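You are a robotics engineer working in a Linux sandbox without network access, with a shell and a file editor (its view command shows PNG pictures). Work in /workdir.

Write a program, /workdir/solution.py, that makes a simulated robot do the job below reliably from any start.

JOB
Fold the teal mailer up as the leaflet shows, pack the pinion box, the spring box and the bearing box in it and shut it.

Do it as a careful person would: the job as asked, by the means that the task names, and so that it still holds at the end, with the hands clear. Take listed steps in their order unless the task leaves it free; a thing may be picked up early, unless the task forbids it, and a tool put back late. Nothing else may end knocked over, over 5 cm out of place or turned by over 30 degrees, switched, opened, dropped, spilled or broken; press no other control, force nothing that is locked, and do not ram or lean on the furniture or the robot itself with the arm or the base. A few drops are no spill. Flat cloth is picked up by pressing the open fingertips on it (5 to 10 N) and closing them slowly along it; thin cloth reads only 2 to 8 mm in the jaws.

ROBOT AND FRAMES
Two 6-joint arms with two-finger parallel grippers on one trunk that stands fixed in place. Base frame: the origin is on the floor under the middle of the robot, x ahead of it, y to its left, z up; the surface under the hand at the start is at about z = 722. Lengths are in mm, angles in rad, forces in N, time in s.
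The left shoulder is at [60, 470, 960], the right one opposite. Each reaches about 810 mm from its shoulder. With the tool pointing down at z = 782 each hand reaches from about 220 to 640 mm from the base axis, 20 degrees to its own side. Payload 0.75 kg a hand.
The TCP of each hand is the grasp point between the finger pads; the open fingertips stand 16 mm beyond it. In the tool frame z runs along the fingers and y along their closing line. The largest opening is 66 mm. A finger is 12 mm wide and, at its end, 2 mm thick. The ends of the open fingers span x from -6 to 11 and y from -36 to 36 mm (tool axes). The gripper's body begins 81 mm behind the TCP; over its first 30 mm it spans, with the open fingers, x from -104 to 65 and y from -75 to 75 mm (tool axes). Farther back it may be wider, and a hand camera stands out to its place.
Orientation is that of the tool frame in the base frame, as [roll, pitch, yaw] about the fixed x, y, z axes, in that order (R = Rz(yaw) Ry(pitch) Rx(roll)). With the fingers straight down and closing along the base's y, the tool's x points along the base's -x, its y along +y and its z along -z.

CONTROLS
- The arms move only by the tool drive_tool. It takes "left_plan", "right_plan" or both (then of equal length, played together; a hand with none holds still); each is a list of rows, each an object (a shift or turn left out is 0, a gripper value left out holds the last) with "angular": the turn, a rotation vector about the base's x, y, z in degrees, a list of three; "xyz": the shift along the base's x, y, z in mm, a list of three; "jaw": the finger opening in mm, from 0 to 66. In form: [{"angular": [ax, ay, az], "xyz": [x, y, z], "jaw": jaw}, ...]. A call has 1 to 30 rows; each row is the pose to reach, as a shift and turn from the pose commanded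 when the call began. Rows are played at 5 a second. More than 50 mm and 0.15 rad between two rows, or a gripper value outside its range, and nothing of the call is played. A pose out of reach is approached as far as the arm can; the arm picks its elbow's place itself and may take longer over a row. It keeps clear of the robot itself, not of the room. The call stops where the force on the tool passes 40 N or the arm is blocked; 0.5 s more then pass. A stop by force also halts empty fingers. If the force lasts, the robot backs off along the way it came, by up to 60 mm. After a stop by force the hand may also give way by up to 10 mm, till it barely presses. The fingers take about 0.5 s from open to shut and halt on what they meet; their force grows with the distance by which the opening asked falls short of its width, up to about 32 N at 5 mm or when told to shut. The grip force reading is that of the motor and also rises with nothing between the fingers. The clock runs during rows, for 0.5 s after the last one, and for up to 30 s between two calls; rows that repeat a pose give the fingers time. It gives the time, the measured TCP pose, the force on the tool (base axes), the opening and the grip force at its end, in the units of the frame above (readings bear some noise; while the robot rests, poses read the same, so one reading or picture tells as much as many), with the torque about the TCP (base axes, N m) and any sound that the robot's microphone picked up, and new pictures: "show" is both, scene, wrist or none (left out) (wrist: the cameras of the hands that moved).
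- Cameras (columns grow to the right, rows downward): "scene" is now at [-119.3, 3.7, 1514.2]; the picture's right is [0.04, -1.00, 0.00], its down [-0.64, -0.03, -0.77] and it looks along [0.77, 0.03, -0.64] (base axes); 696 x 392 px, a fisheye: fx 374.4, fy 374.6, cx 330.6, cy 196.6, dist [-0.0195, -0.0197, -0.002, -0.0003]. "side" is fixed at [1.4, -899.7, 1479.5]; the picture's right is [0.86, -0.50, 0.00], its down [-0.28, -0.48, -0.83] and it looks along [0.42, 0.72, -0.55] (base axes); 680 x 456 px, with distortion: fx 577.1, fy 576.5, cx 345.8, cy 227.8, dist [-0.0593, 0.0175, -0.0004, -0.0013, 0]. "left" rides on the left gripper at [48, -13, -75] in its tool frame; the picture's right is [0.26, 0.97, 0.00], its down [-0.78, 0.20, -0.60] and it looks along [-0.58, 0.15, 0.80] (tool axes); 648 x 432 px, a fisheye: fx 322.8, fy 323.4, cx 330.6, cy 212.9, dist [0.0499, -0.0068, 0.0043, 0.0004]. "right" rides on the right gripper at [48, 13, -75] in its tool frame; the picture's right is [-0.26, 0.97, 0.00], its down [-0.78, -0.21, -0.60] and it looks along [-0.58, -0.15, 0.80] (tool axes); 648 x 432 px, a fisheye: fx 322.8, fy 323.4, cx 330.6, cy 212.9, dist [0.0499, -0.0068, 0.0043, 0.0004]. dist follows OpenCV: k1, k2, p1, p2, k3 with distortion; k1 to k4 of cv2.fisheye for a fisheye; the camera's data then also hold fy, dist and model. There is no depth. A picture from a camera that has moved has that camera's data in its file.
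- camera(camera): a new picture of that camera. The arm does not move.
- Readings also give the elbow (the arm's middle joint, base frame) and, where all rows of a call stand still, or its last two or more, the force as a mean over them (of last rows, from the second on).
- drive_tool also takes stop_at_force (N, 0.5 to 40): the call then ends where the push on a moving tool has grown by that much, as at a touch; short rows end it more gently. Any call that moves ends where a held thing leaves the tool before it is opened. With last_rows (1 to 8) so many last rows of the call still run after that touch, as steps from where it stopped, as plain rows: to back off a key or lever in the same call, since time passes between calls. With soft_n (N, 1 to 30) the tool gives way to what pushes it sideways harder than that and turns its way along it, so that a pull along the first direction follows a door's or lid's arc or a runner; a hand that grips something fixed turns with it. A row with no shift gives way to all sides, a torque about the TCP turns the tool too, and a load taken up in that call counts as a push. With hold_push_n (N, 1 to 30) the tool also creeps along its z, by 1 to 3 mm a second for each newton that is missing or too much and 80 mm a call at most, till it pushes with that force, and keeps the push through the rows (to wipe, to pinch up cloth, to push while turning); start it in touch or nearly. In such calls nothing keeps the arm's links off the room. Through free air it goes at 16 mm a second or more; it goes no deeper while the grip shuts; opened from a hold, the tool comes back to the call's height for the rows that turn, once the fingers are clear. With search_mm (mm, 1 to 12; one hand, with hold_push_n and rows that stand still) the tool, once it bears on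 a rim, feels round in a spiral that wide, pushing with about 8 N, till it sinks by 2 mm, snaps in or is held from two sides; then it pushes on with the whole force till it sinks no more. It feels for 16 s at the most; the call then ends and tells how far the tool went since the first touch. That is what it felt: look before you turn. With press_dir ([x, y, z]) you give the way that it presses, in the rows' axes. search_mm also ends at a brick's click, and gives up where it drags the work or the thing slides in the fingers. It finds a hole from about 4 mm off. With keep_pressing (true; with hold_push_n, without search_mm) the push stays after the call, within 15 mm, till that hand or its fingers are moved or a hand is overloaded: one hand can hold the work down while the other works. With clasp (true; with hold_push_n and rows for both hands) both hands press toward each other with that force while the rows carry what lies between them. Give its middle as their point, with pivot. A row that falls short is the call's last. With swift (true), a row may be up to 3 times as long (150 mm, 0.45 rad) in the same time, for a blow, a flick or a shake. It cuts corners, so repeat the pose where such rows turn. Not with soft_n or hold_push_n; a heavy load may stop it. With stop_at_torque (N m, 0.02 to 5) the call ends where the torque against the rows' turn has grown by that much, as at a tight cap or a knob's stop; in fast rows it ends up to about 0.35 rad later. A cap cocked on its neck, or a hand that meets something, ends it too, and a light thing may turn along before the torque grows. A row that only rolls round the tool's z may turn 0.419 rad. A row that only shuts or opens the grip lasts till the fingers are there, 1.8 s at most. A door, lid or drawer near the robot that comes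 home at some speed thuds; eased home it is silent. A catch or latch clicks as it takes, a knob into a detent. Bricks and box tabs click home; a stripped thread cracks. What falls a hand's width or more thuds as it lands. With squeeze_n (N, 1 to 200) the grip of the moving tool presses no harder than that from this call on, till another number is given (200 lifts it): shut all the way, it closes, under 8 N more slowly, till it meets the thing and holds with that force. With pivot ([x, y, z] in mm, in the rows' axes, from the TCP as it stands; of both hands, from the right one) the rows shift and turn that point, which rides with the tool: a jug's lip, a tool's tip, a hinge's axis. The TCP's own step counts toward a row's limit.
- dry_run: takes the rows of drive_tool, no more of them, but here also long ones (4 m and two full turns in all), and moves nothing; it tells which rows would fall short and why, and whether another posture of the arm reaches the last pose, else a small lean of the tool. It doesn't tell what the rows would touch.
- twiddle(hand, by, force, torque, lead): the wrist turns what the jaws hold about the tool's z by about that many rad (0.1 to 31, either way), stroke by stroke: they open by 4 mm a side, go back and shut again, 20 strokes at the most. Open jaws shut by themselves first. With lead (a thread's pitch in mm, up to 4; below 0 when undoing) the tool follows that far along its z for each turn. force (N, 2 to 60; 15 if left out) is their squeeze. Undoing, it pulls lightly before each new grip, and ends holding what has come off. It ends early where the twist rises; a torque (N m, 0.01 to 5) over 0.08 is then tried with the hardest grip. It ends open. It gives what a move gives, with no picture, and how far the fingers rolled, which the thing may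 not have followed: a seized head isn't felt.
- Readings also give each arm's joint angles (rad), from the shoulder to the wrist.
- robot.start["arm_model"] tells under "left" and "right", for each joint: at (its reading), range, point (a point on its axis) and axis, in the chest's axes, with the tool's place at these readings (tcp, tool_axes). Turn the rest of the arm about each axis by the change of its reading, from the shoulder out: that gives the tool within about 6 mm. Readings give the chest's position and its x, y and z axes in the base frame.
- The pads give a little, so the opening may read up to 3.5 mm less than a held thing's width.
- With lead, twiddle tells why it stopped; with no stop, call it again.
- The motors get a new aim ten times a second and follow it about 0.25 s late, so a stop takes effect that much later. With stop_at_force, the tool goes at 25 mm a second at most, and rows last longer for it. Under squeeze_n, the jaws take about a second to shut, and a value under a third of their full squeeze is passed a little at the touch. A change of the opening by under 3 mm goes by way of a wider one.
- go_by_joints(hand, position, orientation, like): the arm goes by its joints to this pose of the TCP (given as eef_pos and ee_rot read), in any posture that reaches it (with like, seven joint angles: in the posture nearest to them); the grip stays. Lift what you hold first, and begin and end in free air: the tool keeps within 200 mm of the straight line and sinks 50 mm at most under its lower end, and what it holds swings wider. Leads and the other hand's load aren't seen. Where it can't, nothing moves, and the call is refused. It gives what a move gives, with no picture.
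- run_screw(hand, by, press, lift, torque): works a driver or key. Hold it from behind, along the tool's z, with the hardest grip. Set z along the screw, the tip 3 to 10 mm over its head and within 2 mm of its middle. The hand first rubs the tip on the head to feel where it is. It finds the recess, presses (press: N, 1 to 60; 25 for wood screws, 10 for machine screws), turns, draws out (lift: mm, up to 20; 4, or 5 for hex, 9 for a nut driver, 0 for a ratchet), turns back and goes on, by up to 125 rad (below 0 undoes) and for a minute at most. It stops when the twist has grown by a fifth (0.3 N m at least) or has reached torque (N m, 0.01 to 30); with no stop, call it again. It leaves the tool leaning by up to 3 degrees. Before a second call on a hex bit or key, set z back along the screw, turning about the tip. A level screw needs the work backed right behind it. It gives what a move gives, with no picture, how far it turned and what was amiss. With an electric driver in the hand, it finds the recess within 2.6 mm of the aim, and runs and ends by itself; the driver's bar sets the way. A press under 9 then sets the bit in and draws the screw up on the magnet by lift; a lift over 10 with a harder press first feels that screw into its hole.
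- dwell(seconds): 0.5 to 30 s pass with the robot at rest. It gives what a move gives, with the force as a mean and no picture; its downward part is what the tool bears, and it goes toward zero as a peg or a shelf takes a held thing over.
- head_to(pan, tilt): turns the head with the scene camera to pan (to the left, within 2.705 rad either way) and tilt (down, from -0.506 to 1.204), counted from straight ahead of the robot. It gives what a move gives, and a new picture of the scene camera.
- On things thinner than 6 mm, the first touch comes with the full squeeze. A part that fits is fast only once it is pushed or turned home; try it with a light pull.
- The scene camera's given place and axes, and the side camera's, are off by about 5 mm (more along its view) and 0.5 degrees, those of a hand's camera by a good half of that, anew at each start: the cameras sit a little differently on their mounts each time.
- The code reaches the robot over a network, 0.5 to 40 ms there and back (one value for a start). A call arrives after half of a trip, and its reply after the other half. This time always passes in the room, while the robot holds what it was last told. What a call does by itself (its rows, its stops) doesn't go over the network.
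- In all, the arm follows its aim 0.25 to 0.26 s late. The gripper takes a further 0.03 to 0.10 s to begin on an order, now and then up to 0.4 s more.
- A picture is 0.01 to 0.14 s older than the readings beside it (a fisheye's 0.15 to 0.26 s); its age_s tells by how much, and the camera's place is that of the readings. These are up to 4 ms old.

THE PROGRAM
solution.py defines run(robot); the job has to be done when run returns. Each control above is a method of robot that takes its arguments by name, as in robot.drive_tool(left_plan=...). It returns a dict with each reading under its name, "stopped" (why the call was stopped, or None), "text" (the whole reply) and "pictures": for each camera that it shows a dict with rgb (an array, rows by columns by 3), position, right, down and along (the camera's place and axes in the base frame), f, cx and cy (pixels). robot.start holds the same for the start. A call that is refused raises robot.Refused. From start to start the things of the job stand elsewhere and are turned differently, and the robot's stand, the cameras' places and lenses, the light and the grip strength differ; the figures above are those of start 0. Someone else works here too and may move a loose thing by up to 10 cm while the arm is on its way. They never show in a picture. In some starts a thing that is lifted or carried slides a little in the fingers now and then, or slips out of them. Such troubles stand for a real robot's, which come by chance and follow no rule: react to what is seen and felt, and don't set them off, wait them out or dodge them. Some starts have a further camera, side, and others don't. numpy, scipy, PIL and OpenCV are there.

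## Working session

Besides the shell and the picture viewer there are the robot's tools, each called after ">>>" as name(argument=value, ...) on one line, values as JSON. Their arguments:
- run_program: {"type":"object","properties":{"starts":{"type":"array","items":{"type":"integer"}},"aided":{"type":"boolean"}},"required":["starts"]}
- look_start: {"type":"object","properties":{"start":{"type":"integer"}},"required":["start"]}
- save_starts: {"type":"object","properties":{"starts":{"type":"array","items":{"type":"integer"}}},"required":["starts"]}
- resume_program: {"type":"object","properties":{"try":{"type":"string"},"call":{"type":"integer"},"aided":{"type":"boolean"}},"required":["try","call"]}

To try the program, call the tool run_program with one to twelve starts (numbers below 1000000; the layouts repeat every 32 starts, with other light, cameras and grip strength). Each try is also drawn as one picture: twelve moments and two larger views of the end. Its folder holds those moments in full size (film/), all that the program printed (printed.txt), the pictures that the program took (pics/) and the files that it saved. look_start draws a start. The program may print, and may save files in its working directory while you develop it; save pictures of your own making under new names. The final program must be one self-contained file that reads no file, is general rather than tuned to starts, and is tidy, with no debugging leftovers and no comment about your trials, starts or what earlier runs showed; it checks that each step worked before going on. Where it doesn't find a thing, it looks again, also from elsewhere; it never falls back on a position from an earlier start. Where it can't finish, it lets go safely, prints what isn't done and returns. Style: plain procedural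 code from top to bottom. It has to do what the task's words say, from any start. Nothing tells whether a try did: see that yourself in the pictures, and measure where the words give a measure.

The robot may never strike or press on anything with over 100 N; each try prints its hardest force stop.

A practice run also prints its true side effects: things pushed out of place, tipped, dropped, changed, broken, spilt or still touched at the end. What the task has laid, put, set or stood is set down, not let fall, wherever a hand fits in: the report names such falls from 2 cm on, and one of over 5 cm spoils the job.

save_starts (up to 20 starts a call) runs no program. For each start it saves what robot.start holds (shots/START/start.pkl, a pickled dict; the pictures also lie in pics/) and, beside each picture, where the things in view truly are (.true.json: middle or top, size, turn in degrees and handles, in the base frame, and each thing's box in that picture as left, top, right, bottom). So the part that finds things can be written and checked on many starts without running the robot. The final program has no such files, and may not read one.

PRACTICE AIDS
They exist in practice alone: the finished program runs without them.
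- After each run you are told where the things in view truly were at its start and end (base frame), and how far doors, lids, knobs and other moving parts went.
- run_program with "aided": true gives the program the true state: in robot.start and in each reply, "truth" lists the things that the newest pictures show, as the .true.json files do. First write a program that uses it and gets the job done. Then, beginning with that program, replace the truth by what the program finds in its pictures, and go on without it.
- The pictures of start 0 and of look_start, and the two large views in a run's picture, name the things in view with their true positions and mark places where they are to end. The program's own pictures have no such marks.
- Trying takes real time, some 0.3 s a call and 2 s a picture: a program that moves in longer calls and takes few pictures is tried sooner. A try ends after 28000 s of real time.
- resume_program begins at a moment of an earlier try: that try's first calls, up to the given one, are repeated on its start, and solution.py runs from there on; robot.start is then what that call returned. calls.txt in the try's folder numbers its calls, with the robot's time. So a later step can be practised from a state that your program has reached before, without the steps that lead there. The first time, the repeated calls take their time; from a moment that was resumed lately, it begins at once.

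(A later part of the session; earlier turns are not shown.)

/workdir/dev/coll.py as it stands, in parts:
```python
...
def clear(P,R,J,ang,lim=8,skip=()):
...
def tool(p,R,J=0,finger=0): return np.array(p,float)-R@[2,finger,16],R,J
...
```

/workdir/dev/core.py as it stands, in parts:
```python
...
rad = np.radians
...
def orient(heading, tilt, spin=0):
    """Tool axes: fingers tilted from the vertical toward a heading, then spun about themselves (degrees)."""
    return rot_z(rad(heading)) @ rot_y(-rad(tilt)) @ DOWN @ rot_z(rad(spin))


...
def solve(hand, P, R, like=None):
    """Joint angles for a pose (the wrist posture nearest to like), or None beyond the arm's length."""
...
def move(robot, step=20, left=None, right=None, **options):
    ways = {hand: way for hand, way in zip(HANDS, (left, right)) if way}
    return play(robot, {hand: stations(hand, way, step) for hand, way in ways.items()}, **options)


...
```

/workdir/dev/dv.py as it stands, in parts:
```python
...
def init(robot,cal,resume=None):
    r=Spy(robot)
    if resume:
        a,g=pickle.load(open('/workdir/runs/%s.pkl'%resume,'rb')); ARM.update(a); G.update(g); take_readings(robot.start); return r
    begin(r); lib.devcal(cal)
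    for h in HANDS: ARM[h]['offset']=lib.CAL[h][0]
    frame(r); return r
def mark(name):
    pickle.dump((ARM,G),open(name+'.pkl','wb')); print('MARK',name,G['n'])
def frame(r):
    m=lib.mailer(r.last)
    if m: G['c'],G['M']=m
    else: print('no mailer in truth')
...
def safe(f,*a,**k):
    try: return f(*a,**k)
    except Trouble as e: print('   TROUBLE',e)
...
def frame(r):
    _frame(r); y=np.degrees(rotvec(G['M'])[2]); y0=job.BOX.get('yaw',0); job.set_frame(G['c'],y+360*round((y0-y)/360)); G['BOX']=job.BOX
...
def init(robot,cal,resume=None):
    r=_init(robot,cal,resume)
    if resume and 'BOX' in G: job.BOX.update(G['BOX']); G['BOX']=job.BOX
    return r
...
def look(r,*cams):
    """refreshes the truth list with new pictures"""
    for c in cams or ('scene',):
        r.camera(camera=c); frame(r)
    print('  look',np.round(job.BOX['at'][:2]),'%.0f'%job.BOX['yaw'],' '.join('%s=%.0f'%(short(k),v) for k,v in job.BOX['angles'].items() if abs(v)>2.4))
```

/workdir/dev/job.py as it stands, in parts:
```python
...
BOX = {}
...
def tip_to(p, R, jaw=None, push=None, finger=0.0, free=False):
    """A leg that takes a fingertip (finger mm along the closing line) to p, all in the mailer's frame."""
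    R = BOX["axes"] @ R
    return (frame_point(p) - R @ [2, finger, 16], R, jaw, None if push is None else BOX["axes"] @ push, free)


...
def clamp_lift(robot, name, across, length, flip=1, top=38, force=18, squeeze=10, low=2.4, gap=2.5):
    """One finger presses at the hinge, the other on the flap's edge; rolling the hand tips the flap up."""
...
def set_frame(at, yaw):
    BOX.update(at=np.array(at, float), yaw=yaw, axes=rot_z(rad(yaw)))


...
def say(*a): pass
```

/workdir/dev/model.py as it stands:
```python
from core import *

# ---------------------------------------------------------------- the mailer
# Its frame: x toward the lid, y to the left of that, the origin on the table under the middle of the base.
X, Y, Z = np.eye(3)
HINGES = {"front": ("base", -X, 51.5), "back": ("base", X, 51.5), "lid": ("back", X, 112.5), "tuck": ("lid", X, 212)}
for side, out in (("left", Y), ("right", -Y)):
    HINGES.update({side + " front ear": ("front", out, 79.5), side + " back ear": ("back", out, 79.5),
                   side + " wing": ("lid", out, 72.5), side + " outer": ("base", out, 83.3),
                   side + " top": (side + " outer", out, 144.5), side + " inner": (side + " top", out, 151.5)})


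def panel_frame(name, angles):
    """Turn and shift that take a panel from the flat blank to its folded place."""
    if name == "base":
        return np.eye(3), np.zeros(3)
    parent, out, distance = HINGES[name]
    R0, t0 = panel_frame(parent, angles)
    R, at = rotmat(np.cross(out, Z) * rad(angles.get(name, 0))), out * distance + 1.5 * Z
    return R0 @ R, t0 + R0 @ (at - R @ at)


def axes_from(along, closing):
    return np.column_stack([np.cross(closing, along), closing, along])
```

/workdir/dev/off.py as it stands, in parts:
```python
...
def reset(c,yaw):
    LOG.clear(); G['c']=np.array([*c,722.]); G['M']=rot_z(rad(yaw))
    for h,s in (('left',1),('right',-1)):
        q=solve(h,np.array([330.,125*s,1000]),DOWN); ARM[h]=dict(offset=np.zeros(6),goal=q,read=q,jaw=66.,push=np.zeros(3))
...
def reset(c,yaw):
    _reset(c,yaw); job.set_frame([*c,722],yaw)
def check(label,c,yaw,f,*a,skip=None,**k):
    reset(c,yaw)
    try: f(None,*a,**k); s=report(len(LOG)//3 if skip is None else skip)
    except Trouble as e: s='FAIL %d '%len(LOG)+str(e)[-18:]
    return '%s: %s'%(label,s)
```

```bash
cd /workdir; ls runs/032_start7 runs/032_start7/pics runs/032_start7/film; tail -8 runs/032_start7/calls.txt | cut -c1-200; cat runs/032_start7/printed.txt; cat dev/lib.py; ls start0/pics
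```

```text
runs/032_start7:
a.pkl
b.pkl
c.pkl
calls.txt
d.pkl
e.pkl
film
film.png
pics
printed.txt
solution.py

runs/032_start7/film:
00_0s.png
01_18s.png
02_24s.png
03_36s.png
04_47s.png
05_56s.png
06_69s.png
07_69s.png
08_81s.png
09_95s.png
10_101s.png
11_111s.png

runs/032_start7/pics:
043_side.json
043_side.png
044_scene.json
044_scene.png
072_side.json
072_side.png
48 97.4 s drive_tool
49 101.1 s drive_tool
50 102.7 s drive_tool
51 104.2 s drive_tool
52 105.9 s drive_tool
53 107.9 s drive_tool
54 110.7 s drive_tool
55 110.7 s camera
hold [-31.  -72.7   8.3] F [-1 -3 24] j0 LBE=17 box(0,0,0) 
ear held [ 80.9 102.7   1.5] F [1 0 9] j53 LBE=16 box(0,0,0) 
lifted [ 69.7 102.5  24.6] F [ 1 -2  5] j53 LBE=15 BW=48 box(-1,0,0) 
let go [ 53.3 102.7  77.2] F [ 6 -6 -6] j66 LBE=15 box(1,-0,-1) 
MARK a 23
up [ 28.   41.  166.4] F [ 9 -3 -3] j0 lid=9 BW=97 box(3,-1,-2) 
a120 [-27.1  41.  149.7] F [ 8 -3 -3] j0 lid=11 BW=116 box(3,-1,-2) tilt[2]
a146 [-81.6  41.9  96.3] F [4 0 6] j0 RLW=-26 lid=19 BW=135 box(3,-1,-2) 
again [-84.2  42.6  95.2] F [4 0 6] j0 RLW=-27 TF=2 lid=20 BW=135 box(3,-1,-2) 
again [-84.6  42.2  94. ] F [ 3 -1  4] j0 RLW=-27 lid=21 BW=135 box(3,-1,-2) 
back [168.3 109.3 163.3] F [-1  0 -5] j0 RLW=-5 lid=12 BW=129 box(3,-1,-2) 
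  look [335. 128.] 2 LBE=15 back=73 RW=-8 lid=7
MARK b 33
tuck held [ 89.7  34.1 189.4] F [0 0 4] j2 TF=8 lid=9 RLW=-8 BW=71 box(2,1,0) 
moved [ 89.8  35.1 232.9] F [ 0 -1 -6] j66 lid=7 RLW=-8 box(17,1,0) 
MARK c 37
rolled [-76.1  32.3  21.1] F [-7  5 25] j59 FW=38 BW=73 LBE=8 lid=7 box(0,-1,0) 
front [-81.5  28.6  63.3] F [ 7 -6 -4] j66 FW=14 BW=72 LBE=8 lid=7 box(2,-2,0) 
MARK d 45
up [-32.4  21.6  54.2] F [-7  4  5] j54 FW=84 BW=70 RLW=-7 lid=7 LBE=8 box(0,0,0) 
over [-2.2 21.  37. ] F [-13   8  10] j38 FW=139 BW=70 RFE=-8 LFE=-8 lid=7 LBE=8 RLW=-7 box(-0,1,0) 
again [-0.1 21.  39.1] F [-10   5  10] j38 FW=139 BW=70 RFE=-7 LFE=-7 lid=7 LBE=8 RLW=-7 box(-0,1,0) 
again [ 0.7 20.9 38.4] F [-10   6   9] j38 FW=140 BW=70 RFE=-10 LFE=-10 lid=7 LBE=8 RLW=-7 box(1,1,0) 
again [-0.9 20.7 38.5] F [-9  6  9] j38 FW=139 BW=70 RFE=-8 LFE=-8 lid=7 LBE=8 RLW=-7 box(1,1,0) 
back [-53.6  24.4 117.1] F [-1  0 -6] j66 BW=70 FW=78 RLW=-7 lid=7 LBE=8 box(1,1,0) 
  look [401. 136.] -3 LBE=8 front=78 back=70 RW=-7 lid=7
MARK e 55
import numpy as np, pickle
from kin import *
D=np.radians
def orient(az,tilt,spin=0): return rz(D(az))@ry(-D(tilt))@np.diag([-1.,1,-1])@rz(D(spin))
class Bot:
    def __init__(s,robot):
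        s.robot=robot; s.r=robot.start; s.cmd={h:meas(s.r,h) for h in SH}; s.log=[]
    def rows(s,h,way,step,astep):
        P0,R0=s.cmd[h]; P,R=P0,R0; out=[]
        for w in way:
            P1=P if w[0] is None else np.array(w[0],float); R1=R if w[1] is None else w[1]; j=w[2] if len(w)>2 else None
            v=rv(R1@R.T); n=max(1,int(np.ceil(max(np.linalg.norm(P1-P)/step,np.linalg.norm(v)/astep))))
            for i in range(1,n+1): out.append((P+(P1-P)*i/n,ex(v*i/n)@R,j))
            P,R=P1,R1
        return out
    def go(s,left=None,right=None,step=25,astep=0.12,show='none',**kw):
        pl={h:s.rows(h,w,step,astep) for h,w in (('left',left),('right',right)) if w}
        n=max(len(p) for p in pl.values())
        for p in pl.values(): p+= [p[-1]]*(n-len(p))
        for a in range(0,n,30):
            args={}
            for h,p in pl.items():
                P0,R0=s.cmd[h]; L=[]
                for P,R,j in p[a:a+30]:
                    row={'xyz':[float(v) for v in P-P0],'angular':[float(v) for v in np.degrees(rv(R@R0.T))]}
                    if j is not None: row['jaw']=float(j)
                    L.append(row)
                args[h+'_plan']=L
            s.r=r=s.robot.drive_tool(show=show if a+30>=n else 'none',**args,**kw)
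            for h,p in pl.items():
                s.cmd[h]=meas(r,h) if r['stopped'] else p[a:a+30][-1][:2]
            s.log.append(({h:s.cmd[h] for h in SH},{k:v for k,v in r.items() if k!='pictures'},list(r.get('pictures',{}))))
            if r['stopped']: print('STOP',r['stopped']); break
            for k in r:
                if 'short' in k or 'sound' in k: print('NOTE',k,r[k])
        return r
    def settle(s,h,P,R=None,tol=1.5,n=4,gain=1.0):
        for i in range(n):
            Pm,Rm=meas(s.r,h); e=np.array(P)-Pm
            if np.linalg.norm(e)<tol: break
            s.go(**{h:[(s.cmd[h][0]+gain*e,None)]})
        return s.r
    def pic(s,c):
        s.r2=s.robot.camera(camera=c); return s.r2['pictures'][c]
    def save(s): pickle.dump(s.log,open('log.pkl','wb'))
def angles(r):
    return {t['name'].replace('teal mailer ',''):t['now'] for t in r.get('truth',[]) if 'now' in t and abs(t['now'])>0.9}
def mailer(r):
    for t in r['truth']:
        if t['name']=='teal mailer':
            c=np.array(t['centre']); c[2]=722; return c,rz(D(t['yaw']+90))
def skew(v): return np.array([[0,-v[2],v[1]],[v[2],0,-v[0]],[-v[1],v[0],0]])
CAL={}
def devcal(s):
    out=pickle.load(open('/workdir/dev/cal1.pkl','rb'))
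    for h in SH:
        X=[];y=[]
        for a in out[s,h]:
            P,R,ax,pt=chain(h,a[0]); J=np.vstack([np.cross(ax,P-pt).T,ax.T*200])
            X.append(np.hstack([J*0.03,np.vstack([R,np.zeros((3,3))])*3,np.vstack([skew(R@[48,0,-75])@R,R*200])*0.006])); y.append(np.r_[a[3]-a[1],rv(a[4]@a[2].T)*200])
        X=np.vstack(X);y=np.concatenate(y); x=np.linalg.solve(X.T@X+np.eye(12),X.T@y); CAL[h]=(x[:6]*0.03,x[6:9]*3,x[9:]*0.006)
def to_read(h,P,R,like=None):
    q=ik(h,np.array(P,float),R,like)
    if q is None: raise Exception('unreachable %s %s'%(h,P))
    if (q<LO).any() or (q>HI).any(): print('LIMIT',h,np.round(P),np.round(q,2))
    return fk(h,q-CAL[h][0])
def to_true(h,r):
    P,R=meas(r,h); return fk(h,ik(h,P,R,q6(r,h))+CAL[h][0])
def true_pic(h,r,p):
    P,R=meas(r,h); Pt,Rt=to_true(h,r); q=dict(p); M=Rt@ex(CAL[h][2])@R.T
    q['position']=Pt+Rt@(R.T@(p['position']-P)+CAL[h][1])
    for k in ('right','down','along'): q[k]=M@p[k]
    return q
class Dev(Bot):
    """true-pose moves of a point 'tip' (tool frame) in the mailer frame"""
    def __init__(s,robot,cal):
        super().__init__(robot); devcal(cal); s.tip={h:np.array([2,0,16.]) for h in SH}; s.off={h:(np.zeros(3),np.zeros(3)) for h in SH}
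        s.c,s.M=np.zeros(3),np.eye(3); s.Rl={}
        np.set_printoptions(suppress=True,precision=1,linewidth=200)
    def frame(s):
        m=mailer(s.r)
        if m: s.c,s.M=m
    def rd(s,h,p,R=None,jaw=None):
        if R is None: R=s.Rl.get(h) if h in s.Rl else s.M.T@to_true(h,s.r)[1]
        s.Rl[h]=R; Rw=s.M@R; P=s.c+s.M@np.array(p,float)-Rw@s.tip[h]
        return (*to_read(h,P,Rw,q6(s.r,h)),jaw)
    def where(s,h):
        P,R=to_true(h,s.r); return s.M.T@(P+R@s.tip[h]-s.c)
    def mv(s,h,way,**kw):
        return s.go(**{h:[s.rd(h,*w) for w in way]},**kw)
    def put(s,h,p,R=None,jaw=None,n=2,tol=1.0,**kw):
        T=s.rd(h,p,R,jaw); s.go(**{h:[T]},**kw)
        for i in range(n):
            Pm,Rm=meas(s.r,h); e=T[0]-Pm
            if np.linalg.norm(e)<tol: break
            s.go(**{h:[(s.cmd[h][0]+e,ex(rv(T[1]@Rm.T))@s.cmd[h][1])]})
    def rel(s,h,ds,jaw=None,**kw):
        P=s.cmd[h][0]; return s.go(**{h:[(P+s.M@np.array(d,float),None,jaw) for d in ds]},**kw)
    def say(s,t,h='right'):
        m=mailer(s.r); mm=(np.round(s.M.T@(m[0]-s.c))[:2],round(np.degrees(rv(m[1]@s.M.T))[2])) if m else None
        tl=[t['tilt'] for t in s.r['truth'] if t['name']=='teal mailer']
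        print(t,s.where(h),'F',np.round(s.M.T@s.r[h+'_ft_force']),'j',s.r[h+'_gripper_width'],angles(s.r),mm,tl,flush=True)
000_left.json
000_left.png
000_right.json
000_right.png
000_scene.json
000_scene.png
000_side.json
000_side.png
```

View /workdir/runs/032_start7/pics/072_side.png

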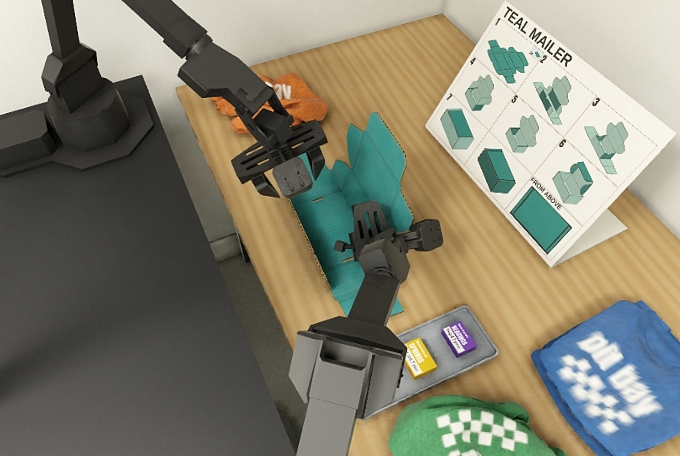

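View /workdir/runs/032_start7/pics/044_scene.png

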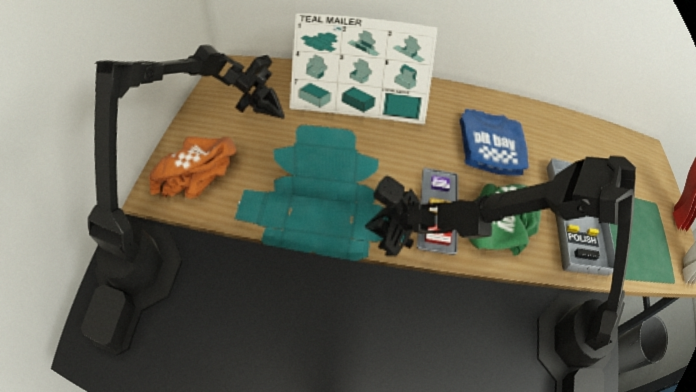

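```bash
cd /workdir; cat >> dev/job.py <<'EOF'


SIDES = {"left": 1, "right": -1}


def ear_pose(side, wall, angle, radius=34, height=20):
    """The shut tip on an ear's outer face, the hand camera toward the lid."""
    s, e = SIDES[side], 1 if wall == "back" else -1
    ear = "%s %s ear" % (side, wall)
    turn, shift = panel_frame(ear, {wall: BOX["angles"][wall], ear: angle})
    p = turn @ [e * (51.5 + height), s * (79.5 + radius), -3] + shift
    heading = np.interp(angle, [10, 80], [-105, -70]) if wall == "back" else np.interp(angle, [10, 120], [-75, -85])
    return p, orient(s * heading, 45, s * EAR_SPIN)


EAR_SPIN = 90


def fold_ear(robot, side, wall):
    def leg(angle, away=0, free=False):
        p, R = ear_pose(side, wall, angle)
        return tip_to(p - away * R[:, 2], R, 0, free=free)

    move(robot, step=40, left=[leg(-25, 70, True), leg(-25)])
    move(robot, step=12, left=[leg(a) for a in range(0, 121, 20)])
    say(robot, 'ear 120', 'left')
    for i in range(2):
        move(robot, step=8, left=[leg(a) for a in (115, 135, 150)])
        say(robot, 'ear over', 'left')
    move(robot, step=15, left=[leg(a) for a in (130, 105, 80, 55)] + [leg(55, 60)])
    say(robot, 'ear done', 'left')
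EOF
cat > /tmp/t.py <<'EOF'
import sys; sys.path.insert(0,'/workdir/dev')
from off import *; from coll import *; import job
from job import *
print(orient(-90,45,90)[:,0], orient(85,45,90)[:,0])
for sp in (90,-90):
  job.EAR_SPIN=sp
  if orient(-90,45,sp)[0,0]<0: continue
  print('spin',sp)
  for fw,bw in ((78,70),(78,80)):
   BOX['angles']=dict(front=fw,back=bw,lid=7)
   for wall in ('front','back'):
    for a in (-25,0,20,40,60,80,100,120,140):
        p,R=ear_pose('left',wall,a); A=dict(BOX['angles']); A['left %s ear'%wall]=max(a,0)
        if wall=='back': A['left front ear']=75
        print(wall,a,p,fmt(clear(*tool(p,R),A,6)))
  for side,yaw in (('left',-3),('left',10),('right',175),('right',190)):
    for c in ((385,110),(385,210),(400,160)):
      print(side,yaw,c,[check(w,c,yaw,fold_ear,side,w) for w in ('front','back')])
EOF
python3 /tmp/t.py
```

```text
[ 1.  0. -0.] [-1.   0.1 -0. ]
spin 90
front -25 [-73.7 108.4  17.2] fin+/left front ear=1
front 0 [-60.1 113.5  20.1] fin+/left front ear=-8 tip+/left front ear=-4 fin-/left front ear=-3 tip-/left front ear=-2
front 20 [-48.4 113.   22.6] fin+/left front ear=-4 tip+/left front ear=-3 tip-/left front ear=-0 fin-/left front ear=1
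front 40 [-37.7 108.4  24.9] fin+/left front ear=-1 tip+/left front ear=-0 tip-/left front ear=1 fin-/left front ear=4
front 60 [-29.1 100.4  26.7] tip+/left front ear=0 tip-/left front ear=2 fin+/left front ear=3
front 80 [-23.7  89.8  27.9] tip+/left front ear=1 tip-/left front ear=3
front 100 [-22.1  78.   28.2] tip+/left front ear=0 tip-/left front ear=2 fin+/left front ear=5
front 120 [-24.7  66.4  27.7] tip+/left front ear=-1 tip-/left front ear=1 fin+/left front ear=4
front 140 [-30.9  56.3  26.3] tip+/left front ear=-1 tip-/left front ear=-0 fin+/left front ear=2 fin-/left front ear=3
back -25 [ 75.7 108.4  14. ] rail/left wing=-10 fin+/left back ear=-4 fin-/left back ear=3
back 0 [ 62.6 113.5  18.8] fin+/left back ear=-8 fin-/left back ear=-5 tip+/left back ear=-4 tip-/left back ear=-3 rail/left wing=1
back 20 [ 51.4 113.   22.8] fin+/left back ear=-7 tip+/left back ear=-3 fin-/left back ear=-2 tip-/left back ear=-1
back 40 [ 41.  108.4  26.6] fin+/left back ear=-4 tip+/left back ear=-1 tip-/left back ear=0 fin-/left back ear=1
back 60 [ 32.8 100.4  29.6] tip+/left back ear=-1 fin+/left back ear=-1 tip-/left back ear=1 fin-/left back ear=4
back 80 [27.6 89.8 31.5] tip+/left back ear=-1 tip-/left back ear=1 fin+/left back ear=2
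back 100 [26.1 78.  32. ] tip+/left back ear=1 tip-/left back ear=2
back 120 [28.6 66.4 31.1] tip+/left back ear=1 tip-/left back ear=3
back 140 [34.6 56.3 28.9] cam/left wing=-1 tip+/left back ear=-0 tip-/left back ear=1
front -25 [-73.7 108.4  17.2] fin+/left front ear=1
front 0 [-60.1 113.5  20.1] fin+/left front ear=-8 tip+/left front ear=-4 fin-/left front ear=-3 tip-/left front ear=-2
front 20 [-48.4 113.   22.6] fin+/left front ear=-4 tip+/left front ear=-3 tip-/left front ear=-0 fin-/left front ear=1
front 40 [-37.7 108.4  24.9] fin+/left front ear=-1 tip+/left front ear=-0 tip-/left front ear=1 fin-/left front ear=4
front 60 [-29.1 100.4  26.7] tip+/left front ear=0 tip-/left front ear=2 fin+/left front ear=3
front 80 [-23.7  89.8  27.9] tip+/left front ear=1 tip-/left front ear=3
front 100 [-22.1  78.   28.2] tip+/left front ear=0 tip-/left front ear=2 fin+/left front ear=5
front 120 [-24.7  66.4  27.7] tip+/left front ear=-1 tip-/left front ear=1 fin+/left front ear=4
front 140 [-30.9  56.3  26.3] tip+/left front ear=-1 tip-/left front ear=-0 fin+/left front ear=2 fin-/left front ear=3
back -25 [ 73.1 108.4  18. ] rail/left wing=-1 fin+/left back ear=1 fin-/left back ear=6
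back 0 [ 59.4 113.5  20.4] fin+/left back ear=-8 tip+/left back ear=-4 fin-/left back ear=-3 tip-/left back ear=-3 rail/left wing=1
back 20 [ 47.7 113.   22.5] fin+/left back ear=-5 tip+/left back ear=-2 tip-/left back ear=-1 fin-/left back ear=-1 rail/left wing=1
back 40 [ 36.8 108.4  24.4] fin+/left back ear=-3 tip+/left back ear=-1 tip-/left back ear=0 fin-/left back ear=2
back 60 [ 28.2 100.4  25.9] tip+/left back ear=-0 fin+/left back ear=-0 tip-/left back ear=1 fin-/left back ear=4
back 80 [22.8 89.8 26.9] tip+/left back ear=0 tip-/left back ear=1 fin+/left back ear=2
back 100 [21.2 78.  27.1] tip+/left back ear=1 tip-/left back ear=3 fin+/left back ear=6
back 120 [23.8 66.4 26.7] cam/left wing=0 tip+/left back ear=1 tip-/left back ear=3 fin-/left front ear=3
back 140 [30.1 56.3 25.6] cam/left wing=-13 tip+/left back ear=-1 tip-/left back ear=1 fin-/left front ear=2 fin+/left back ear=5
left -3 (385, 110) ['front: lim0.50 q5 0.66 tab31 deck-3 dq0.18', 'back: lim0.38 q5 0.55 tab31 deck82 dq0.21']
left -3 (385, 210) ['front: lim0.50 q5 0.76 tab31 deck-3 dq0.20', 'back: lim0.41 q5 0.67 tab31 deck82 dq0.18']
left -3 (400, 160) ['front: lim0.54 q5 0.72 tab31 deck9 dq0.19', 'back: lim0.37 q5 0.61 tab31 deck97 dq0.19']
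left 10 (385, 110) ['front: lim0.33 q5 0.25 tab31 deck-31 dq0.15', 'back: lim0.51 q5 0.48 tab31 deck47 dq0.25']
left 10 (385, 210) ['front: lim0.26 q5 0.71 tab31 deck-31 dq0.26', 'back: lim0.52 q5 0.62 tab31 deck47 dq0.23']
left 10 (400, 160) ['front: lim0.32 q5 0.28 tab31 deck-21 dq0.19', 'back: lim0.49 q5 0.54 tab31 deck62 dq0.24']
right 175 (385, 110) ['front: lim0.37 q5 0.85 tab32 deck184 dq0.06', 'back: lim0.52 q5 0.70 tab31 deck57 dq0.18']
right 175 (385, 210) ['front: lim0.38 q5 0.94 tab31 deck184 dq0.07', 'back: lim0.56 q5 0.77 tab31 deck57 dq0.19']
right 175 (400, 160) ['front: lim0.34 q5 0.92 tab31 deck199 dq0.07', 'back: lim0.53 q5 0.74 tab31 deck76 dq0.18']
right 190 (385, 110) ['front: lim0.50 q5 0.67 tab31 deck149 dq0.08', 'back: lim0.34 q5 0.67 tab31 deck-4 dq0.19']
right 190 (385, 210) ['front: lim0.51 q5 0.78 tab31 deck149 dq0.08', 'back: lim0.27 q5 0.76 tab31 deck-4 dq0.26']
right 190 (400, 160) ['front: lim0.48 q5 0.73 tab31 deck164 dq0.08', 'back: lim0.33 q5 0.71 tab31 deck11 dq0.19']
```

```bash
cd /workdir; python3 - <<'EOF'
s=open('dev/job.py').read()
s=s.replace('''np.interp(angle, [10, 80], [-105, -70]) if wall == "back" else np.interp(angle, [10, 120], [-75, -85])''','''np.interp(angle, [10, 120], [-108, -62]) if wall == "back" else -88''')
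s=s.replace("leg(-25, 70, True), leg(-25)])","leg(-35, 70, True), leg(-35)])")
s+='''

FLAP_X = -10


def flap_leg(side, y, z, tilt, jaw, finger, push=None, free=False):
    """The outer (finger 1) or inner (-1) fingertip at y, z in the side flap's cross section."""
    s = SIDES[side]
    return tip_to([FLAP_X, s * y, z], orient(-90 * s, tilt, 90 * s), jaw, push, -s * finger * jaw / 2, free)


def flap_arc(side, radius, angle, finger, jaw=66, free=False):
    return flap_leg(side, 83.3 + radius * np.cos(rad(angle)), 1.5 + radius * np.sin(rad(angle)), 45, jaw, finger, None, free)


def raise_flap(robot, side):
    move(robot, step=40, left=[flap_leg(side, 235, 60, 45, 66, 1, free=True), flap_leg(side, 222, 6, 45, 66, 1)])
    move(robot, step=7, left=[flap_leg(side, 216, 2, 45, 66, 1), flap_arc(side, 113, 0.5, 1)] + [flap_arc(side, 112, a, 1) for a in (10, 20)])
    say(robot, 'scooped', 'left')
    move(robot, step=15, left=[flap_arc(side, 112, a, 1) for a in (35, 50, 65, 80, 95, 105)])
    say(robot, 'raised', 'left')
    move(robot, step=20, left=[flap_arc(side, 112, a, 1) for a in (85, 65, 45, 30)] + [flap_arc(side, 150, 22, 1), flap_arc(side, 160, 33, -1)])
    say(robot, 'left flap', 'left')


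def roll_flap(robot, side):
    move(robot, step=15, left=[flap_arc(side, 112, 38, -1)] + [flap_arc(side, 106, a, -1) for a in (50, 65, 80, 95)])
    say(robot, 'upright', 'left')
    move(robot, step=10, left=[flap_leg(side, 86, 50, 45, 66, 1)])
    say(robot, 'die', 'left')
    move(robot, step=10, left=[flap_leg(side, 86, 50, 0, 46, 1)])
    say(robot, 'turned', 'left')
    move(robot, step=6, left=[flap_leg(side, 86, 36, 0, 40, 1), flap_leg(side, 86, 25, 0, 28, 1)])
    say(robot, 'down', 'left')
    move(robot, step=3, left=[flap_leg(side, 85.5, 22, 0, j, 1) for j in (23, 18, 13, 9)] + [flap_leg(side, 80, 22, 0, 0, 0)] * 3)
    say(robot, 'pinched', 'left')
'''
open('dev/job.py','w').write(s)
EOF
cat > /tmp/t.py <<'EOF'
import sys; sys.path.insert(0,'/workdir/dev')
from off import *; from coll import *; import job
from job import *
BOX['angles']=dict(front=78,back=72,lid=7)
def both(r,side): raise_flap(r,side); roll_flap(r,side)
for side,yaw in (('left',-3),('left',-12),('right',175),('right',168)):
    for c in ((385,110),(385,210),(400,160)):
      print(side,yaw,c,[check(w,c,yaw,fold_ear,side,w) for w in ('front','back')],check('flap',c,yaw,both,side,skip=20),check('cl',c,yaw,clamp_lift,side+' inner',[-25,0,0],59.5,SIDES[side]))
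reset((0,0),0); set_frame([0,0,0],0)
for side in SIDES:
  l=flap_leg(side,86,50,45,66,1); print(l[0],l[1][:,0], l[0]+l[1]@[2,33,16],l[0]+l[1]@[2,-33,16])
EOF
python3 /tmp/t.py
```

```text
left -3 (385, 110) ['front: lim0.63 q5 0.68 tab30 deck17 dq0.16', 'back: lim0.34 q5 0.48 tab27 deck77 dq0.18'] flap: FAIL 84 h [377. 179. 797.] cl: lim0.31 q5 0.53 tab47 deck67 dq0.20
left -3 (385, 210) ['front: lim0.64 q5 0.78 tab30 deck17 dq0.17', 'back: lim0.37 q5 0.62 tab27 deck77 dq0.16'] flap: FAIL 84 h [377. 278. 795.] cl: FAIL 0 h [368. 392. 778.]
left -3 (400, 160) ['front: lim0.64 q5 0.74 tab30 deck32 dq0.15', 'back: lim0.33 q5 0.55 tab27 deck92 dq0.16'] flap: FAIL 84 h [392. 229. 797.] cl: lim0.15 q5 0.52 tab47 deck82 dq0.22
left -12 (385, 110) ['front: lim0.59 q5 0.78 tab30 deck47 dq0.13', 'back: lim0.23 q5 0.55 tab27 deck99 dq0.14'] flap: FAIL 82 h [388. 179. 797.] cl: lim0.11 q5 0.60 tab47 deck78 dq0.19
left -12 (385, 210) ['front: lim0.62 q5 0.87 tab30 deck47 dq0.13', 'back: lim0.28 q5 0.67 tab27 deck99 dq0.13'] flap: FAIL 82 h [387. 277. 793.] cl: FAIL 0 h [396. 393. 810.]
left -12 (400, 160) ['front: lim0.59 q5 0.84 tab30 deck62 dq0.12', 'back: lim0.22 q5 0.62 tab27 deck114 dq0.13'] flap: FAIL 82 h [402. 228. 795.] cl: FAIL 0 h [411. 343. 810.]
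right 175 (385, 110) ['front: lim0.41 q5 0.81 tab30 deck180 dq0.07', 'back: lim0.50 q5 0.69 tab27 deck54 dq0.14'] flap: lim0.58 q5 0.68 tab39 deck159 dq0.19 cl: lim0.38 q5 0.67 tab47 deck177 dq0.17
right 175 (385, 210) ['front: lim0.44 q5 0.91 tab30 deck180 dq0.07', 'back: lim0.55 q5 0.77 tab27 deck54 dq0.19'] flap: lim0.57 q5 0.68 tab39 deck159 dq0.18 cl: lim0.52 q5 0.60 tab47 deck177 dq0.21
right 175 (400, 160) ['front: lim0.40 q5 0.88 tab30 deck195 dq0.06', 'back: lim0.50 q5 0.73 tab27 deck69 dq0.16'] flap: lim0.56 q5 0.72 tab39 deck174 dq0.17 cl: lim0.43 q5 0.66 tab47 deck192 dq0.18
right 168 (385, 110) ['front: lim0.34 q5 0.91 tab30 deck195 dq0.06', 'back: lim0.45 q5 0.72 tab27 deck79 dq0.15'] flap: lim0.52 q5 0.77 tab39 deck163 dq0.16 cl: lim0.37 q5 0.73 tab47 deck187 dq0.16
right 168 (385, 210) ['front: lim0.38 q5 0.99 tab30 deck195 dq0.07', 'back: lim0.51 q5 0.79 tab27 deck79 dq0.17'] flap: lim0.51 q5 0.71 tab39 deck163 dq0.16 cl: lim0.51 q5 0.66 tab47 deck187 dq0.19
right 168 (400, 160) ['front: lim0.33 q5 0.97 tab30 deck210 dq0.06', 'back: lim0.45 q5 0.76 tab27 deck94 dq0.15'] flap: lim0.49 q5 0.79 tab39 deck178 dq0.15 cl: lim0.42 q5 0.72 tab47 deck202 dq0.17
[-12.   74.   84.6] [ 1.  0. -0.] [-10.   39.3  96.7] [-10.  86.  50.]
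[-12.  -74.   84.6] [ 1. -0. -0.] [-10. -86.  50.] [-10.  -39.3  96.7]
```

```bash
cd /workdir; cat > /tmp/t.py <<'EOF'
import sys; sys.path.insert(0,'/workdir/dev')
from off import *; from coll import *; import job
from job import *
np.set_printoptions(precision=2)
for yaw in (-30,-15,0,15,30,45):
  for c in ((385,120),(385,200)):
    reset(c,yaw); print(yaw,c,end=' ')
    for t in (45,30,15,5,0):
        l=flap_leg('left',86,50,t,50,1); q=solve('left',l[0],l[1]); print(q[3:],end=' ')
    print()
EOF
python3 /tmp/t.py
```

```text
-30 (385, 120) [0.87 1.15 2.45] [0.64 0.99 2.67] [0.34 0.89 2.98] [ 0.11  0.88 -3.08] [-0.    0.9  -2.96] 
-30 (385, 200) [0.79 1.21 2.32] [0.61 1.01 2.5 ] [0.35 0.85 2.79] [0.12 0.8  3.04] [-0.    0.79 -3.12] 
-15 (385, 120) [1.07 0.93 2.43] [0.77 0.78 2.78] [ 0.36  0.76 -3.07] [ 0.11  0.82 -2.8 ] [-0.    0.86 -2.68] 
-15 (385, 200) [0.98 1.01 2.3 ] [0.75 0.83 2.59] [0.39 0.73 3.  ] [ 0.13  0.73 -2.98] [-0.    0.76 -2.84] 
0 (385, 120) [1.39 0.73 2.34] [0.92 0.58 2.89] [ 0.36  0.63 -2.78] [ 0.1   0.76 -2.5 ] [-0.    0.84 -2.4 ] 
0 (385, 200) [1.25 0.83 2.24] [0.93 0.64 2.67] [ 0.42  0.6  -3.03] [ 0.12  0.68 -2.69] [-0.    0.73 -2.55] 
15 (385, 120) [1.86 0.56 2.16] [1.1  0.37 3.01] [ 0.3   0.52 -2.42] [ 0.07  0.72 -2.17] [-0.    0.82 -2.1 ] 
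15 (385, 200) [1.67 0.68 2.09] [1.17 0.45 2.72] [ 0.41  0.48 -2.72] [ 0.1   0.63 -2.37] [-0.    0.71 -2.26] 
30 (385, 120) [-0.61 -0.46 -1.28] [ 1.25  0.16 -3.09] [ 0.16  0.45 -1.97] [ 0.03  0.69 -1.83] [-0.    0.81 -1.8 ] 
30 (385, 200) [-0.88 -0.59 -1.28] [1.54 0.26 2.7 ] [ 0.3   0.39 -2.29] [ 0.06  0.6  -2.02] [-0.    0.7  -1.95] 
45 (385, 120) [ 0.19 -0.44 -1.66] [-1.03  0.06 -0.46] [-0.05  0.44 -1.45] [-0.01  0.69 -1.49] [-0.    0.82 -1.5 ] 
45 (385, 200) [-0.18 -0.56 -1.52] [-0.64 -0.09 -1.02] [ 0.07  0.34 -1.72] [ 0.01  0.59 -1.66] [-0.    0.7  -1.65] 
```

```bash
cd /workdir; python3 - <<'EOF'
s=open('dev/job.py').read()
i=s.index('def raise_flap')
s=s[:i]+'''def curl(radius, angle):
    """y, z of a point on the inner wall, bent that far from the upright outer wall."""
    bend = rad(min(angle, 90))
    return (83.3 - 7 * np.sin(bend) - radius * np.sin(rad(angle)) + 2 * np.cos(rad(angle)),
            62.7 + 7 * np.cos(bend) + radius * np.cos(rad(angle)) + 2 * np.sin(rad(angle)))


def raise_flap(robot, side):
    leg = lambda y, z, free=False: flap_leg(side, y, z, 45, 66, 1, None, free)
    arc = lambda radius, a: leg(83.3 + radius * np.cos(rad(a)), 1.5 + radius * np.sin(rad(a)))
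    move(robot, step=40, left=[leg(235, 60, True), leg(222, 6)])
    move(robot, step=7, left=[leg(216, 2), arc(113, 0.5), arc(112, 10), arc(112, 20)])
    say(robot, 'scooped', 'left')
    move(robot, step=15, left=[arc(112, a) for a in (35, 50, 65, 80)] + [leg(*curl(43, 0))])
    say(robot, 'raised', 'left')
    move(robot, step=12, left=[leg(*curl(43, a)) for a in (25, 50, 75, 100)])
    say(robot, 'curled', 'left')
    move(robot, step=20, left=[leg(*curl(43, a)) for a in (70, 35, 0)] + [arc(112, 70), arc(112, 52), leg(185, 110), leg(185, 160)])
    say(robot, 'left flap', 'left')


def roll_flap(robot, side):
    leg = lambda y, z, jaw=50, finger=-1, tilt=8, free=False: flap_leg(side, y, z, tilt, jaw, finger, None, free)
    move(robot, step=40, left=[leg(185, 150, free=True), leg(170, 85)])
    move(robot, step=15, left=[leg(135, 88), leg(110, 100), leg(*curl(41, 0))])
    say(robot, 'upright', 'left')
    move(robot, step=10, left=[leg(*curl(41, a)) for a in (25, 50, 70)] + [leg(89, 62, finger=1)])
    say(robot, 'die', 'left')
    move(robot, step=6, left=[leg(87, 48, 46, 1, 5), leg(86, 36, 40, 1, 2), leg(86, 25, 28, 1, 0)])
    say(robot, 'down', 'left')
    move(robot, step=3, left=[leg(85.5, 22, j, 1, 0) for j in (23, 18, 13, 9)] + [leg(80, 22, 0, 0, 0)] * 3)
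    say(robot, 'pinched', 'left')
'''
open('dev/job.py','w').write(s)
EOF
cat > /tmp/t.py <<'EOF'
import sys; sys.path.insert(0,'/workdir/dev')
from off import *; from coll import *; import job
from job import *
BOX['angles']=dict(front=78,back=72,lid=7)
for side,yaw in (('left',-3),('left',5),('right',175),('right',168)):
    for c in ((385,110),(385,210),(400,160)):
      print(side,yaw,c,check('raise',c,yaw,raise_flap,side,skip=20),check('roll',c,yaw,roll_flap,side,skip=30))
EOF
python3 /tmp/t.py
cat > solution.py <<'EOF'
import sys; sys.path.insert(0,'/workdir/dev')
from dv import *
from job import *
from dv import say
def run(robot):
    r=init(robot,7,'032_start7/e'); h='left'
    move(r,step=40,left=[tip_to([-60,180,200],orient(0,0,90))])
    clamp_lift(r,'left inner',[-25,0,0],59.5,1); look(r,'side'); mark('a')
    move(r,step=40,left=[tip_to([-60,200,200],orient(0,0,90))])
    fold_ear(r,'left','front'); frame(r)
    fold_ear(r,'left','back'); look(r,'side','scene'); mark('b')
    raise_flap(r,'left'); look(r,'side','scene'); mark('c')
    roll_flap(r,'left'); look(r,'side','scene'); mark('d')
EOF
```

```text
left -3 (385, 110) raise: lim0.36 q5 0.70 tab39 deck83 dq0.09 roll: lim0.11 q5 0.74 tab113 deck82 dq0.12
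left -3 (385, 210) raise: lim0.54 q5 0.81 tab39 deck83 dq0.08 roll: FAIL 0 h [384. 422. 884.]
left -3 (400, 160) raise: lim0.43 q5 0.77 tab39 deck98 dq0.08 roll: FAIL 0 h [399. 372. 884.]
left 5 (385, 110) raise: lim0.35 q5 0.59 tab39 deck50 dq0.11 roll: lim0.28 q5 0.67 tab113 deck62 dq0.12
left 5 (385, 210) raise: lim0.52 q5 0.72 tab39 deck50 dq0.09 roll: FAIL 0 h [355. 420. 884.]
left 5 (400, 160) raise: lim0.42 q5 0.66 tab39 deck65 dq0.09 roll: lim0.11 q5 0.69 tab113 deck74 dq0.12
right 175 (385, 110) raise: lim0.58 q5 0.75 tab39 deck161 dq0.05 roll: lim0.58 q5 0.81 tab113 deck159 dq0.02
right 175 (385, 210) raise: lim0.57 q5 0.86 tab39 deck161 dq0.05 roll: lim0.70 q5 0.68 tab113 deck159 dq0.03
right 175 (400, 160) raise: lim0.56 q5 0.82 tab39 deck176 dq0.05 roll: lim0.62 q5 0.77 tab113 deck174 dq0.02
right 168 (385, 110) raise: lim0.52 q5 0.86 tab39 deck168 dq0.04 roll: lim0.56 q5 0.84 tab113 deck165 dq0.02
right 168 (385, 210) raise: lim0.51 q5 0.95 tab39 deck168 dq0.05 roll: lim0.68 q5 0.71 tab113 deck165 dq0.03
right 168 (400, 160) raise: lim0.49 q5 0.92 tab39 deck183 dq0.04 roll: lim0.60 q5 0.79 tab113 deck180 dq0.02
```

>>> resume_program(try="032_start7", call=55, aided=true)

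```text
start 7: the program crashed; ended at 191 s after 35 calls; force stops 1, the hardest at 40 N; side effects: mailer is still touched; mailer left roll is still touched; mailer left inner is still touched; mailer right dust is still touched; picture: runs/033_start7/film.png
truly, at the start (base frame, mm): teal mailer middle [361.0, 133.0, 723.0], turned -87.0 degrees; pinion box middle [329.0, -163.0, 734.0], turned -90.0 degrees; teal mailer inside top [365.0, 134.0, 725.0], turned -87.0 degrees; spring box middle [409.0, -164.0, 734.0], turned -90.0 degrees; bearing box middle [487.0, -165.0, 734.0], turned -90.0 degrees; order tray middle [409.0, -164.0, 728.0], turned -90.0 degrees; teal mailer right inner wall middle [372.0, -47.0, 723.0], turned to -0.0 degrees (shut 90.0, open 0.0); green club t-shirt middle [417.0, -344.0, 748.0], its own corners (two of the hem, then the upper outer ends) [[523.0, -395.0, 724.0], [429.0, -300.0, 724.0], [426.0, -331.0, 728.0], [461.0, -433.0, 723.0]], the middle of its top edge [351.0, -328.0, 726.0], 22% lying open; teal mailer right wall top middle [370.0, -14.0, 723.0], turned to -0.0 degrees (shut 90.0, open 0.0); teal mailer right outer wall middle [368.0, 20.0, 723.0], turned to -0.0 degrees (shut 90.0, open 0.0); teal mailer front wall middle [280.0, 129.0, 723.0], turned to 0.0 degrees (shut 90.0, open 0.0); teal mailer right back ear middle [448.0, 36.0, 723.0], turned to 0.0 degrees (shut 90.0, open 0.0); teal mailer right front ear middle [287.0, 27.0, 723.0], turned to -0.0 degrees (shut 90.0, open 0.0); teal mailer left front ear middle [275.0, 231.0, 723.0], turned to -0.0 degrees (shut 90.0, open 0.0); teal mailer back wall middle [443.0, 138.0, 723.0], turned to -0.0 degrees (shut 90.0, open 0.0);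 teal mailer left outer wall middle [355.0, 247.0, 723.0], turned to -0.0 degrees (shut 90.0, open 0.0)
truly, at the end (base frame, mm): teal mailer middle [401.0, 137.0, 723.0], turned -93.0 degrees; pinion box middle [329.0, -163.0, 734.0], turned -90.0 degrees; teal mailer inside top [405.0, 137.0, 725.0], turned -93.0 degrees; spring box middle [409.0, -164.0, 734.0], turned -90.0 degrees; bearing box middle [487.0, -165.0, 734.0], turned -90.0 degrees; teal mailer left inner wall middle [403.0, 171.0, 790.0], turned to 58.9 degrees (shut 90.0, open 0.0); teal mailer left wall top middle [405.0, 202.0, 785.0], turned to 12.1 degrees (shut 90.0, open 0.0); teal mailer right back ear middle [459.0, 31.0, 750.0], turned to -1.4 degrees (shut 90.0, open 0.0); teal mailer back wall middle [464.0, 134.0, 752.0], turned to 69.1 degrees (shut 90.0, open 0.0); teal mailer left outer wall middle [405.0, 212.0, 753.0], turned to 105.3 degrees (shut 90.0, open 0.0); teal mailer left front ear middle [354.0, 202.0, 756.0], turned to 139.6 degrees (shut 90.0, open 0.0); teal mailer right outer wall middle [396.0, 23.0, 724.0], turned to 0.1 degrees (shut 90.0, open 0.0); teal mailer left back ear middle [455.0, 195.0, 755.0], turned to 148.8 degrees (shut 90.0, open 0.0); teal mailer front wall middle [337.0, 140.0, 751.0], turned to 65.5 degrees (shut 90.0, open 0.0); teal mailer right wall top middle [394.0, -11.0, 724.0], turned to 0.4 degrees (shut 90.0, open 0.0); teal mailer right front ear middle [332.0, 38.0, 750.0], turned to -0.8 degrees (shut 90.0, open 0.0)
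truly, parts that move: teal mailer right inner wall turns from 90 (shut) to 0 (open) degrees: -0 at the start, -0 to -0 on the way, -0 at the end; teal mailer right wall top turns from 90 (shut) to 0 (open) degrees: -0 at the start, -0 to 0.5 on the way, 0.4 at the end; teal mailer right outer wall turns from 90 (shut) to 0 (open) degrees: -0 at the start, -0 to 1.6 on the way, 0.1 at the end; teal mailer front wall turns from 90 (shut) to 0 (open) degrees: 0 at the start, 0 to 140.3 on the way, 65.5 at the end; teal mailer right back ear turns from 90 (shut) to 0 (open) degrees: 0 at the start, -1.5 to 0.4 on the way, -1.4 at the end; teal mailer right front ear turns from 90 (shut) to 0 (open) degrees: -0 at the start, -10.1 to 1.6 on the way, -0.8 at the end; teal mailer left front ear turns from 90 (shut) to 0 (open) degrees: -0 at the start, -10.1 to 151.9 on the way, 139.6 at the end; teal mailer back wall turns from 90 (shut) to 0 (open) degrees: -0 at the start, -0 to 135 on the way, 69.1 at the end
 BW=70 FW=73 LBE=9 LIW=16 box(0,0,0) 
ear over [-36.4  53.7  23.5] F [ 5  0 -2] j0 LFE=151 BW=70 FW=68 LBE=9 RLW=-7 box(-0,1,0) 
ear over [-37.5  55.8  22.4] F [ 6  0 -3] j0 LFE=152 BW=70 FW=68 LBE=9 RLW=-7 box(-0,1,0) 
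ear done [-33.2 145.1  69.5] F [ 6 -1 -6] j0 BW=70 LIW=16 LFE=80 FW=68 RLW=-7 box(-0,1,0) 
ear 120 [27.3 67.9 32.3] F [ 7 -1 -7] j0 LBE=116 BW=75 LFE=80 FW=68 box(0,0,0) 
ear over [35.8 54.4 26.9] F [-6  5  5] j0 LBE=148 BW=71 LFE=80 lid=7 box(0,0,0) 
ear over [35.1 53.9 27.7] F [-9  4  4] j0 LBE=146 BW=71 LFE=80 lid=7 box(0,0,0) 
ear done [ 32.7 144.3  70.8] F [ 6 -1 -6] j0 BW=71 LIW=16 LBE=77 FW=68 box(0,0,0) 
  look [401. 137.] -3 LBE=77 front=68 back=71 LI=16 RW=-7 lid=7 LFE=80
MARK b 78
scooped [-11.  165.3  63.7] F [ 6  0 -6] j66 LIW=23 BW=71 LWT=4 LOW=10 LFE=80 FW=68 LBE=77 box(0,0,0) 
raised [-11.6  62.7 135.4] F [-8  5  2] j66 LIW=33 BW=71 LWT=9 FW=68 LFE=81 RLW=-9 box(0,0,0) 
curled [-11.   11.   81.3] F [-6  4  6] j66 LIW=93 BW=71 LWT=14 FW=68 LFE=92 LOW=91 LBE=92 lid=7 box(0,0,0) 
left flap [-12.  161.3 182.5] F [ 0  0 -6] j66 BW=71 FW=68 RLW=-9 lid=7 LIW=45 LBE=77 box(0,0,0) 
  look [401. 137.] -3 LBE=77 front=68 back=71 LI=45 RW=-9 lid=7 LFE=80
MARK c 85
upright [-12.9 111.9 103.8] F [-7  6  0] j50 LIW=52 LWT=3 BW=71 LFE=80 LOW=67 LBE=80 box(0,0,0) 
die [-11.7  62.9  73. ] F [-5  3 20] j50 LIW=79 LWT=9 LFE=88 LOW=86 BW=71 LBE=88 FW=68 box(0,0,0) 
Traceback (most recent call last):
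  File "solution.py", line 13, in run
    roll_flap(r,'left'); look(r,'side','scene'); mark('d')
    ~~~~~~~~~^^^^^^^^^^
  File "/workdir/dev/job.py", line 246, in roll_flap
    move(robot, step=6, left=[leg(87, 48, 46, 1, 5), leg(86, 36, 40, 1, 2), leg(86, 25, 28, 1, 0)])
    ~~~~^^^^^^^^^^^^^^^^^^^^^^^^^^^^^^^^^^^^^^^^^^^^^^^^^^^^^^^^^^^^^^^^^^^^^^^^^^^^^^^^^^^^^^^^^^^
  File "/workdir/dev/core.py", line 191, in move
    return play(robot, {hand: stations(hand, way, step) for hand, way in ways.items()}, **options)
  File "/workdir/dev/core.py", line 185, in play
    raise Trouble(reply["stopped"] or [l for l in reply["text"].split("\n") if "out of reach" in l][0])
core.Trouble: stopped in row 7 (left hand): the force on the tool passed its limit at 40 N (the readings are from after the stop); the commanded pose is now the measured one
```

```bash
cd /workdir; cat runs/033_start7/printed.txt | head -12; python3 - <<'EOF'
s=open('dev/job.py').read()
i=s.index("    move(robot, step=10, left=[leg(*curl(41, a)) for a in (25, 50, 70)]")
s=s[:i]+'''    move(robot, step=10, left=[leg(*curl(41, a), 58) for a in (25, 50, 70)] + [leg(99, 68, 60, 1), leg(99, 55, 60, 1)])
    say(robot, 'die', 'left')
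    move(robot, step=6, left=[leg(87, 48, 48, 1, 5), leg(86, 38, 40, 1, 2), leg(86, 30, 28, 1, 0)])
    say(robot, 'down', 'left')
    move(robot, step=3, left=[leg(85.5, 30, j, 1, 0) for j in (23, 18, 13)])
    say(robot, 'near', 'left')
    move(robot, step=3, left=[leg(80, 30, 0, 0, 0)] * 3, squeeze_n=10)
    say(robot, 'pinched', 'left')
    for z in (24, 18, 12):
        move(robot, step=3, left=[leg(80, z, 0, 0, 0)])
        say(robot, 'dragged', 'left')
'''
open('dev/job.py','w').write(s)
EOF
cat > solution.py <<'EOF'
import sys; sys.path.insert(0,'/workdir/dev')
from dv import *
from job import *
from dv import say
def run(robot):
    r=init(robot,7,'033_start7/c'); h='left'
    safe(roll_flap,r,'left'); look(r,'side','left','right'); mark('d')
    move(r,step=20,left=[flap_leg('left',80,20,0,40,0)]*2+[flap_leg('left',80,100,0,40,0)],squeeze_n=200); look(r,'side','scene','left','right')
EOF
```

```text
rolled [-26.7 171.1  21.8] F [-2  2 20] j60 LIW=39 LWT=6 BW=70 LBE=8 FW=78 box(0,0,0) 
  look [401. 136.] -3 LBE=8 front=78 back=70 LI=16 RW=-7 lid=7
MARK a 64
ear 120 [-25.2  67.4  26.4] F [-4  3  3] j0 LFE=121 BW=70 FW=73 LBE=9 LIW=16 box(0,0,0) 
ear over [-36.4  53.7  23.5] F [ 5  0 -2] j0 LFE=151 BW=70 FW=68 LBE=9 RLW=-7 box(-0,1,0) 
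ear over [-37.5  55.8  22.4] F [ 6  0 -3] j0 LFE=152 BW=70 FW=68 LBE=9 RLW=-7 box(-0,1,0) 
ear done [-33.2 145.1  69.5] F [ 6 -1 -6] j0 BW=70 LIW=16 LFE=80 FW=68 RLW=-7 box(-0,1,0) 
ear 120 [27.3 67.9 32.3] F [ 7 -1 -7] j0 LBE=116 BW=75 LFE=80 FW=68 box(0,0,0) 
ear over [35.8 54.4 26.9] F [-6  5  5] j0 LBE=148 BW=71 LFE=80 lid=7 box(0,0,0) 
ear over [35.1 53.9 27.7] F [-9  4  4] j0 LBE=146 BW=71 LFE=80 lid=7 box(0,0,0) 
ear done [ 32.7 144.3  70.8] F [ 6 -1 -6] j0 BW=71 LIW=16 LBE=77 FW=68 box(0,0,0) 
  look [401. 137.] -3 LBE=77 front=68 back=71 LI=16 RW=-7 lid=7 LFE=80
```

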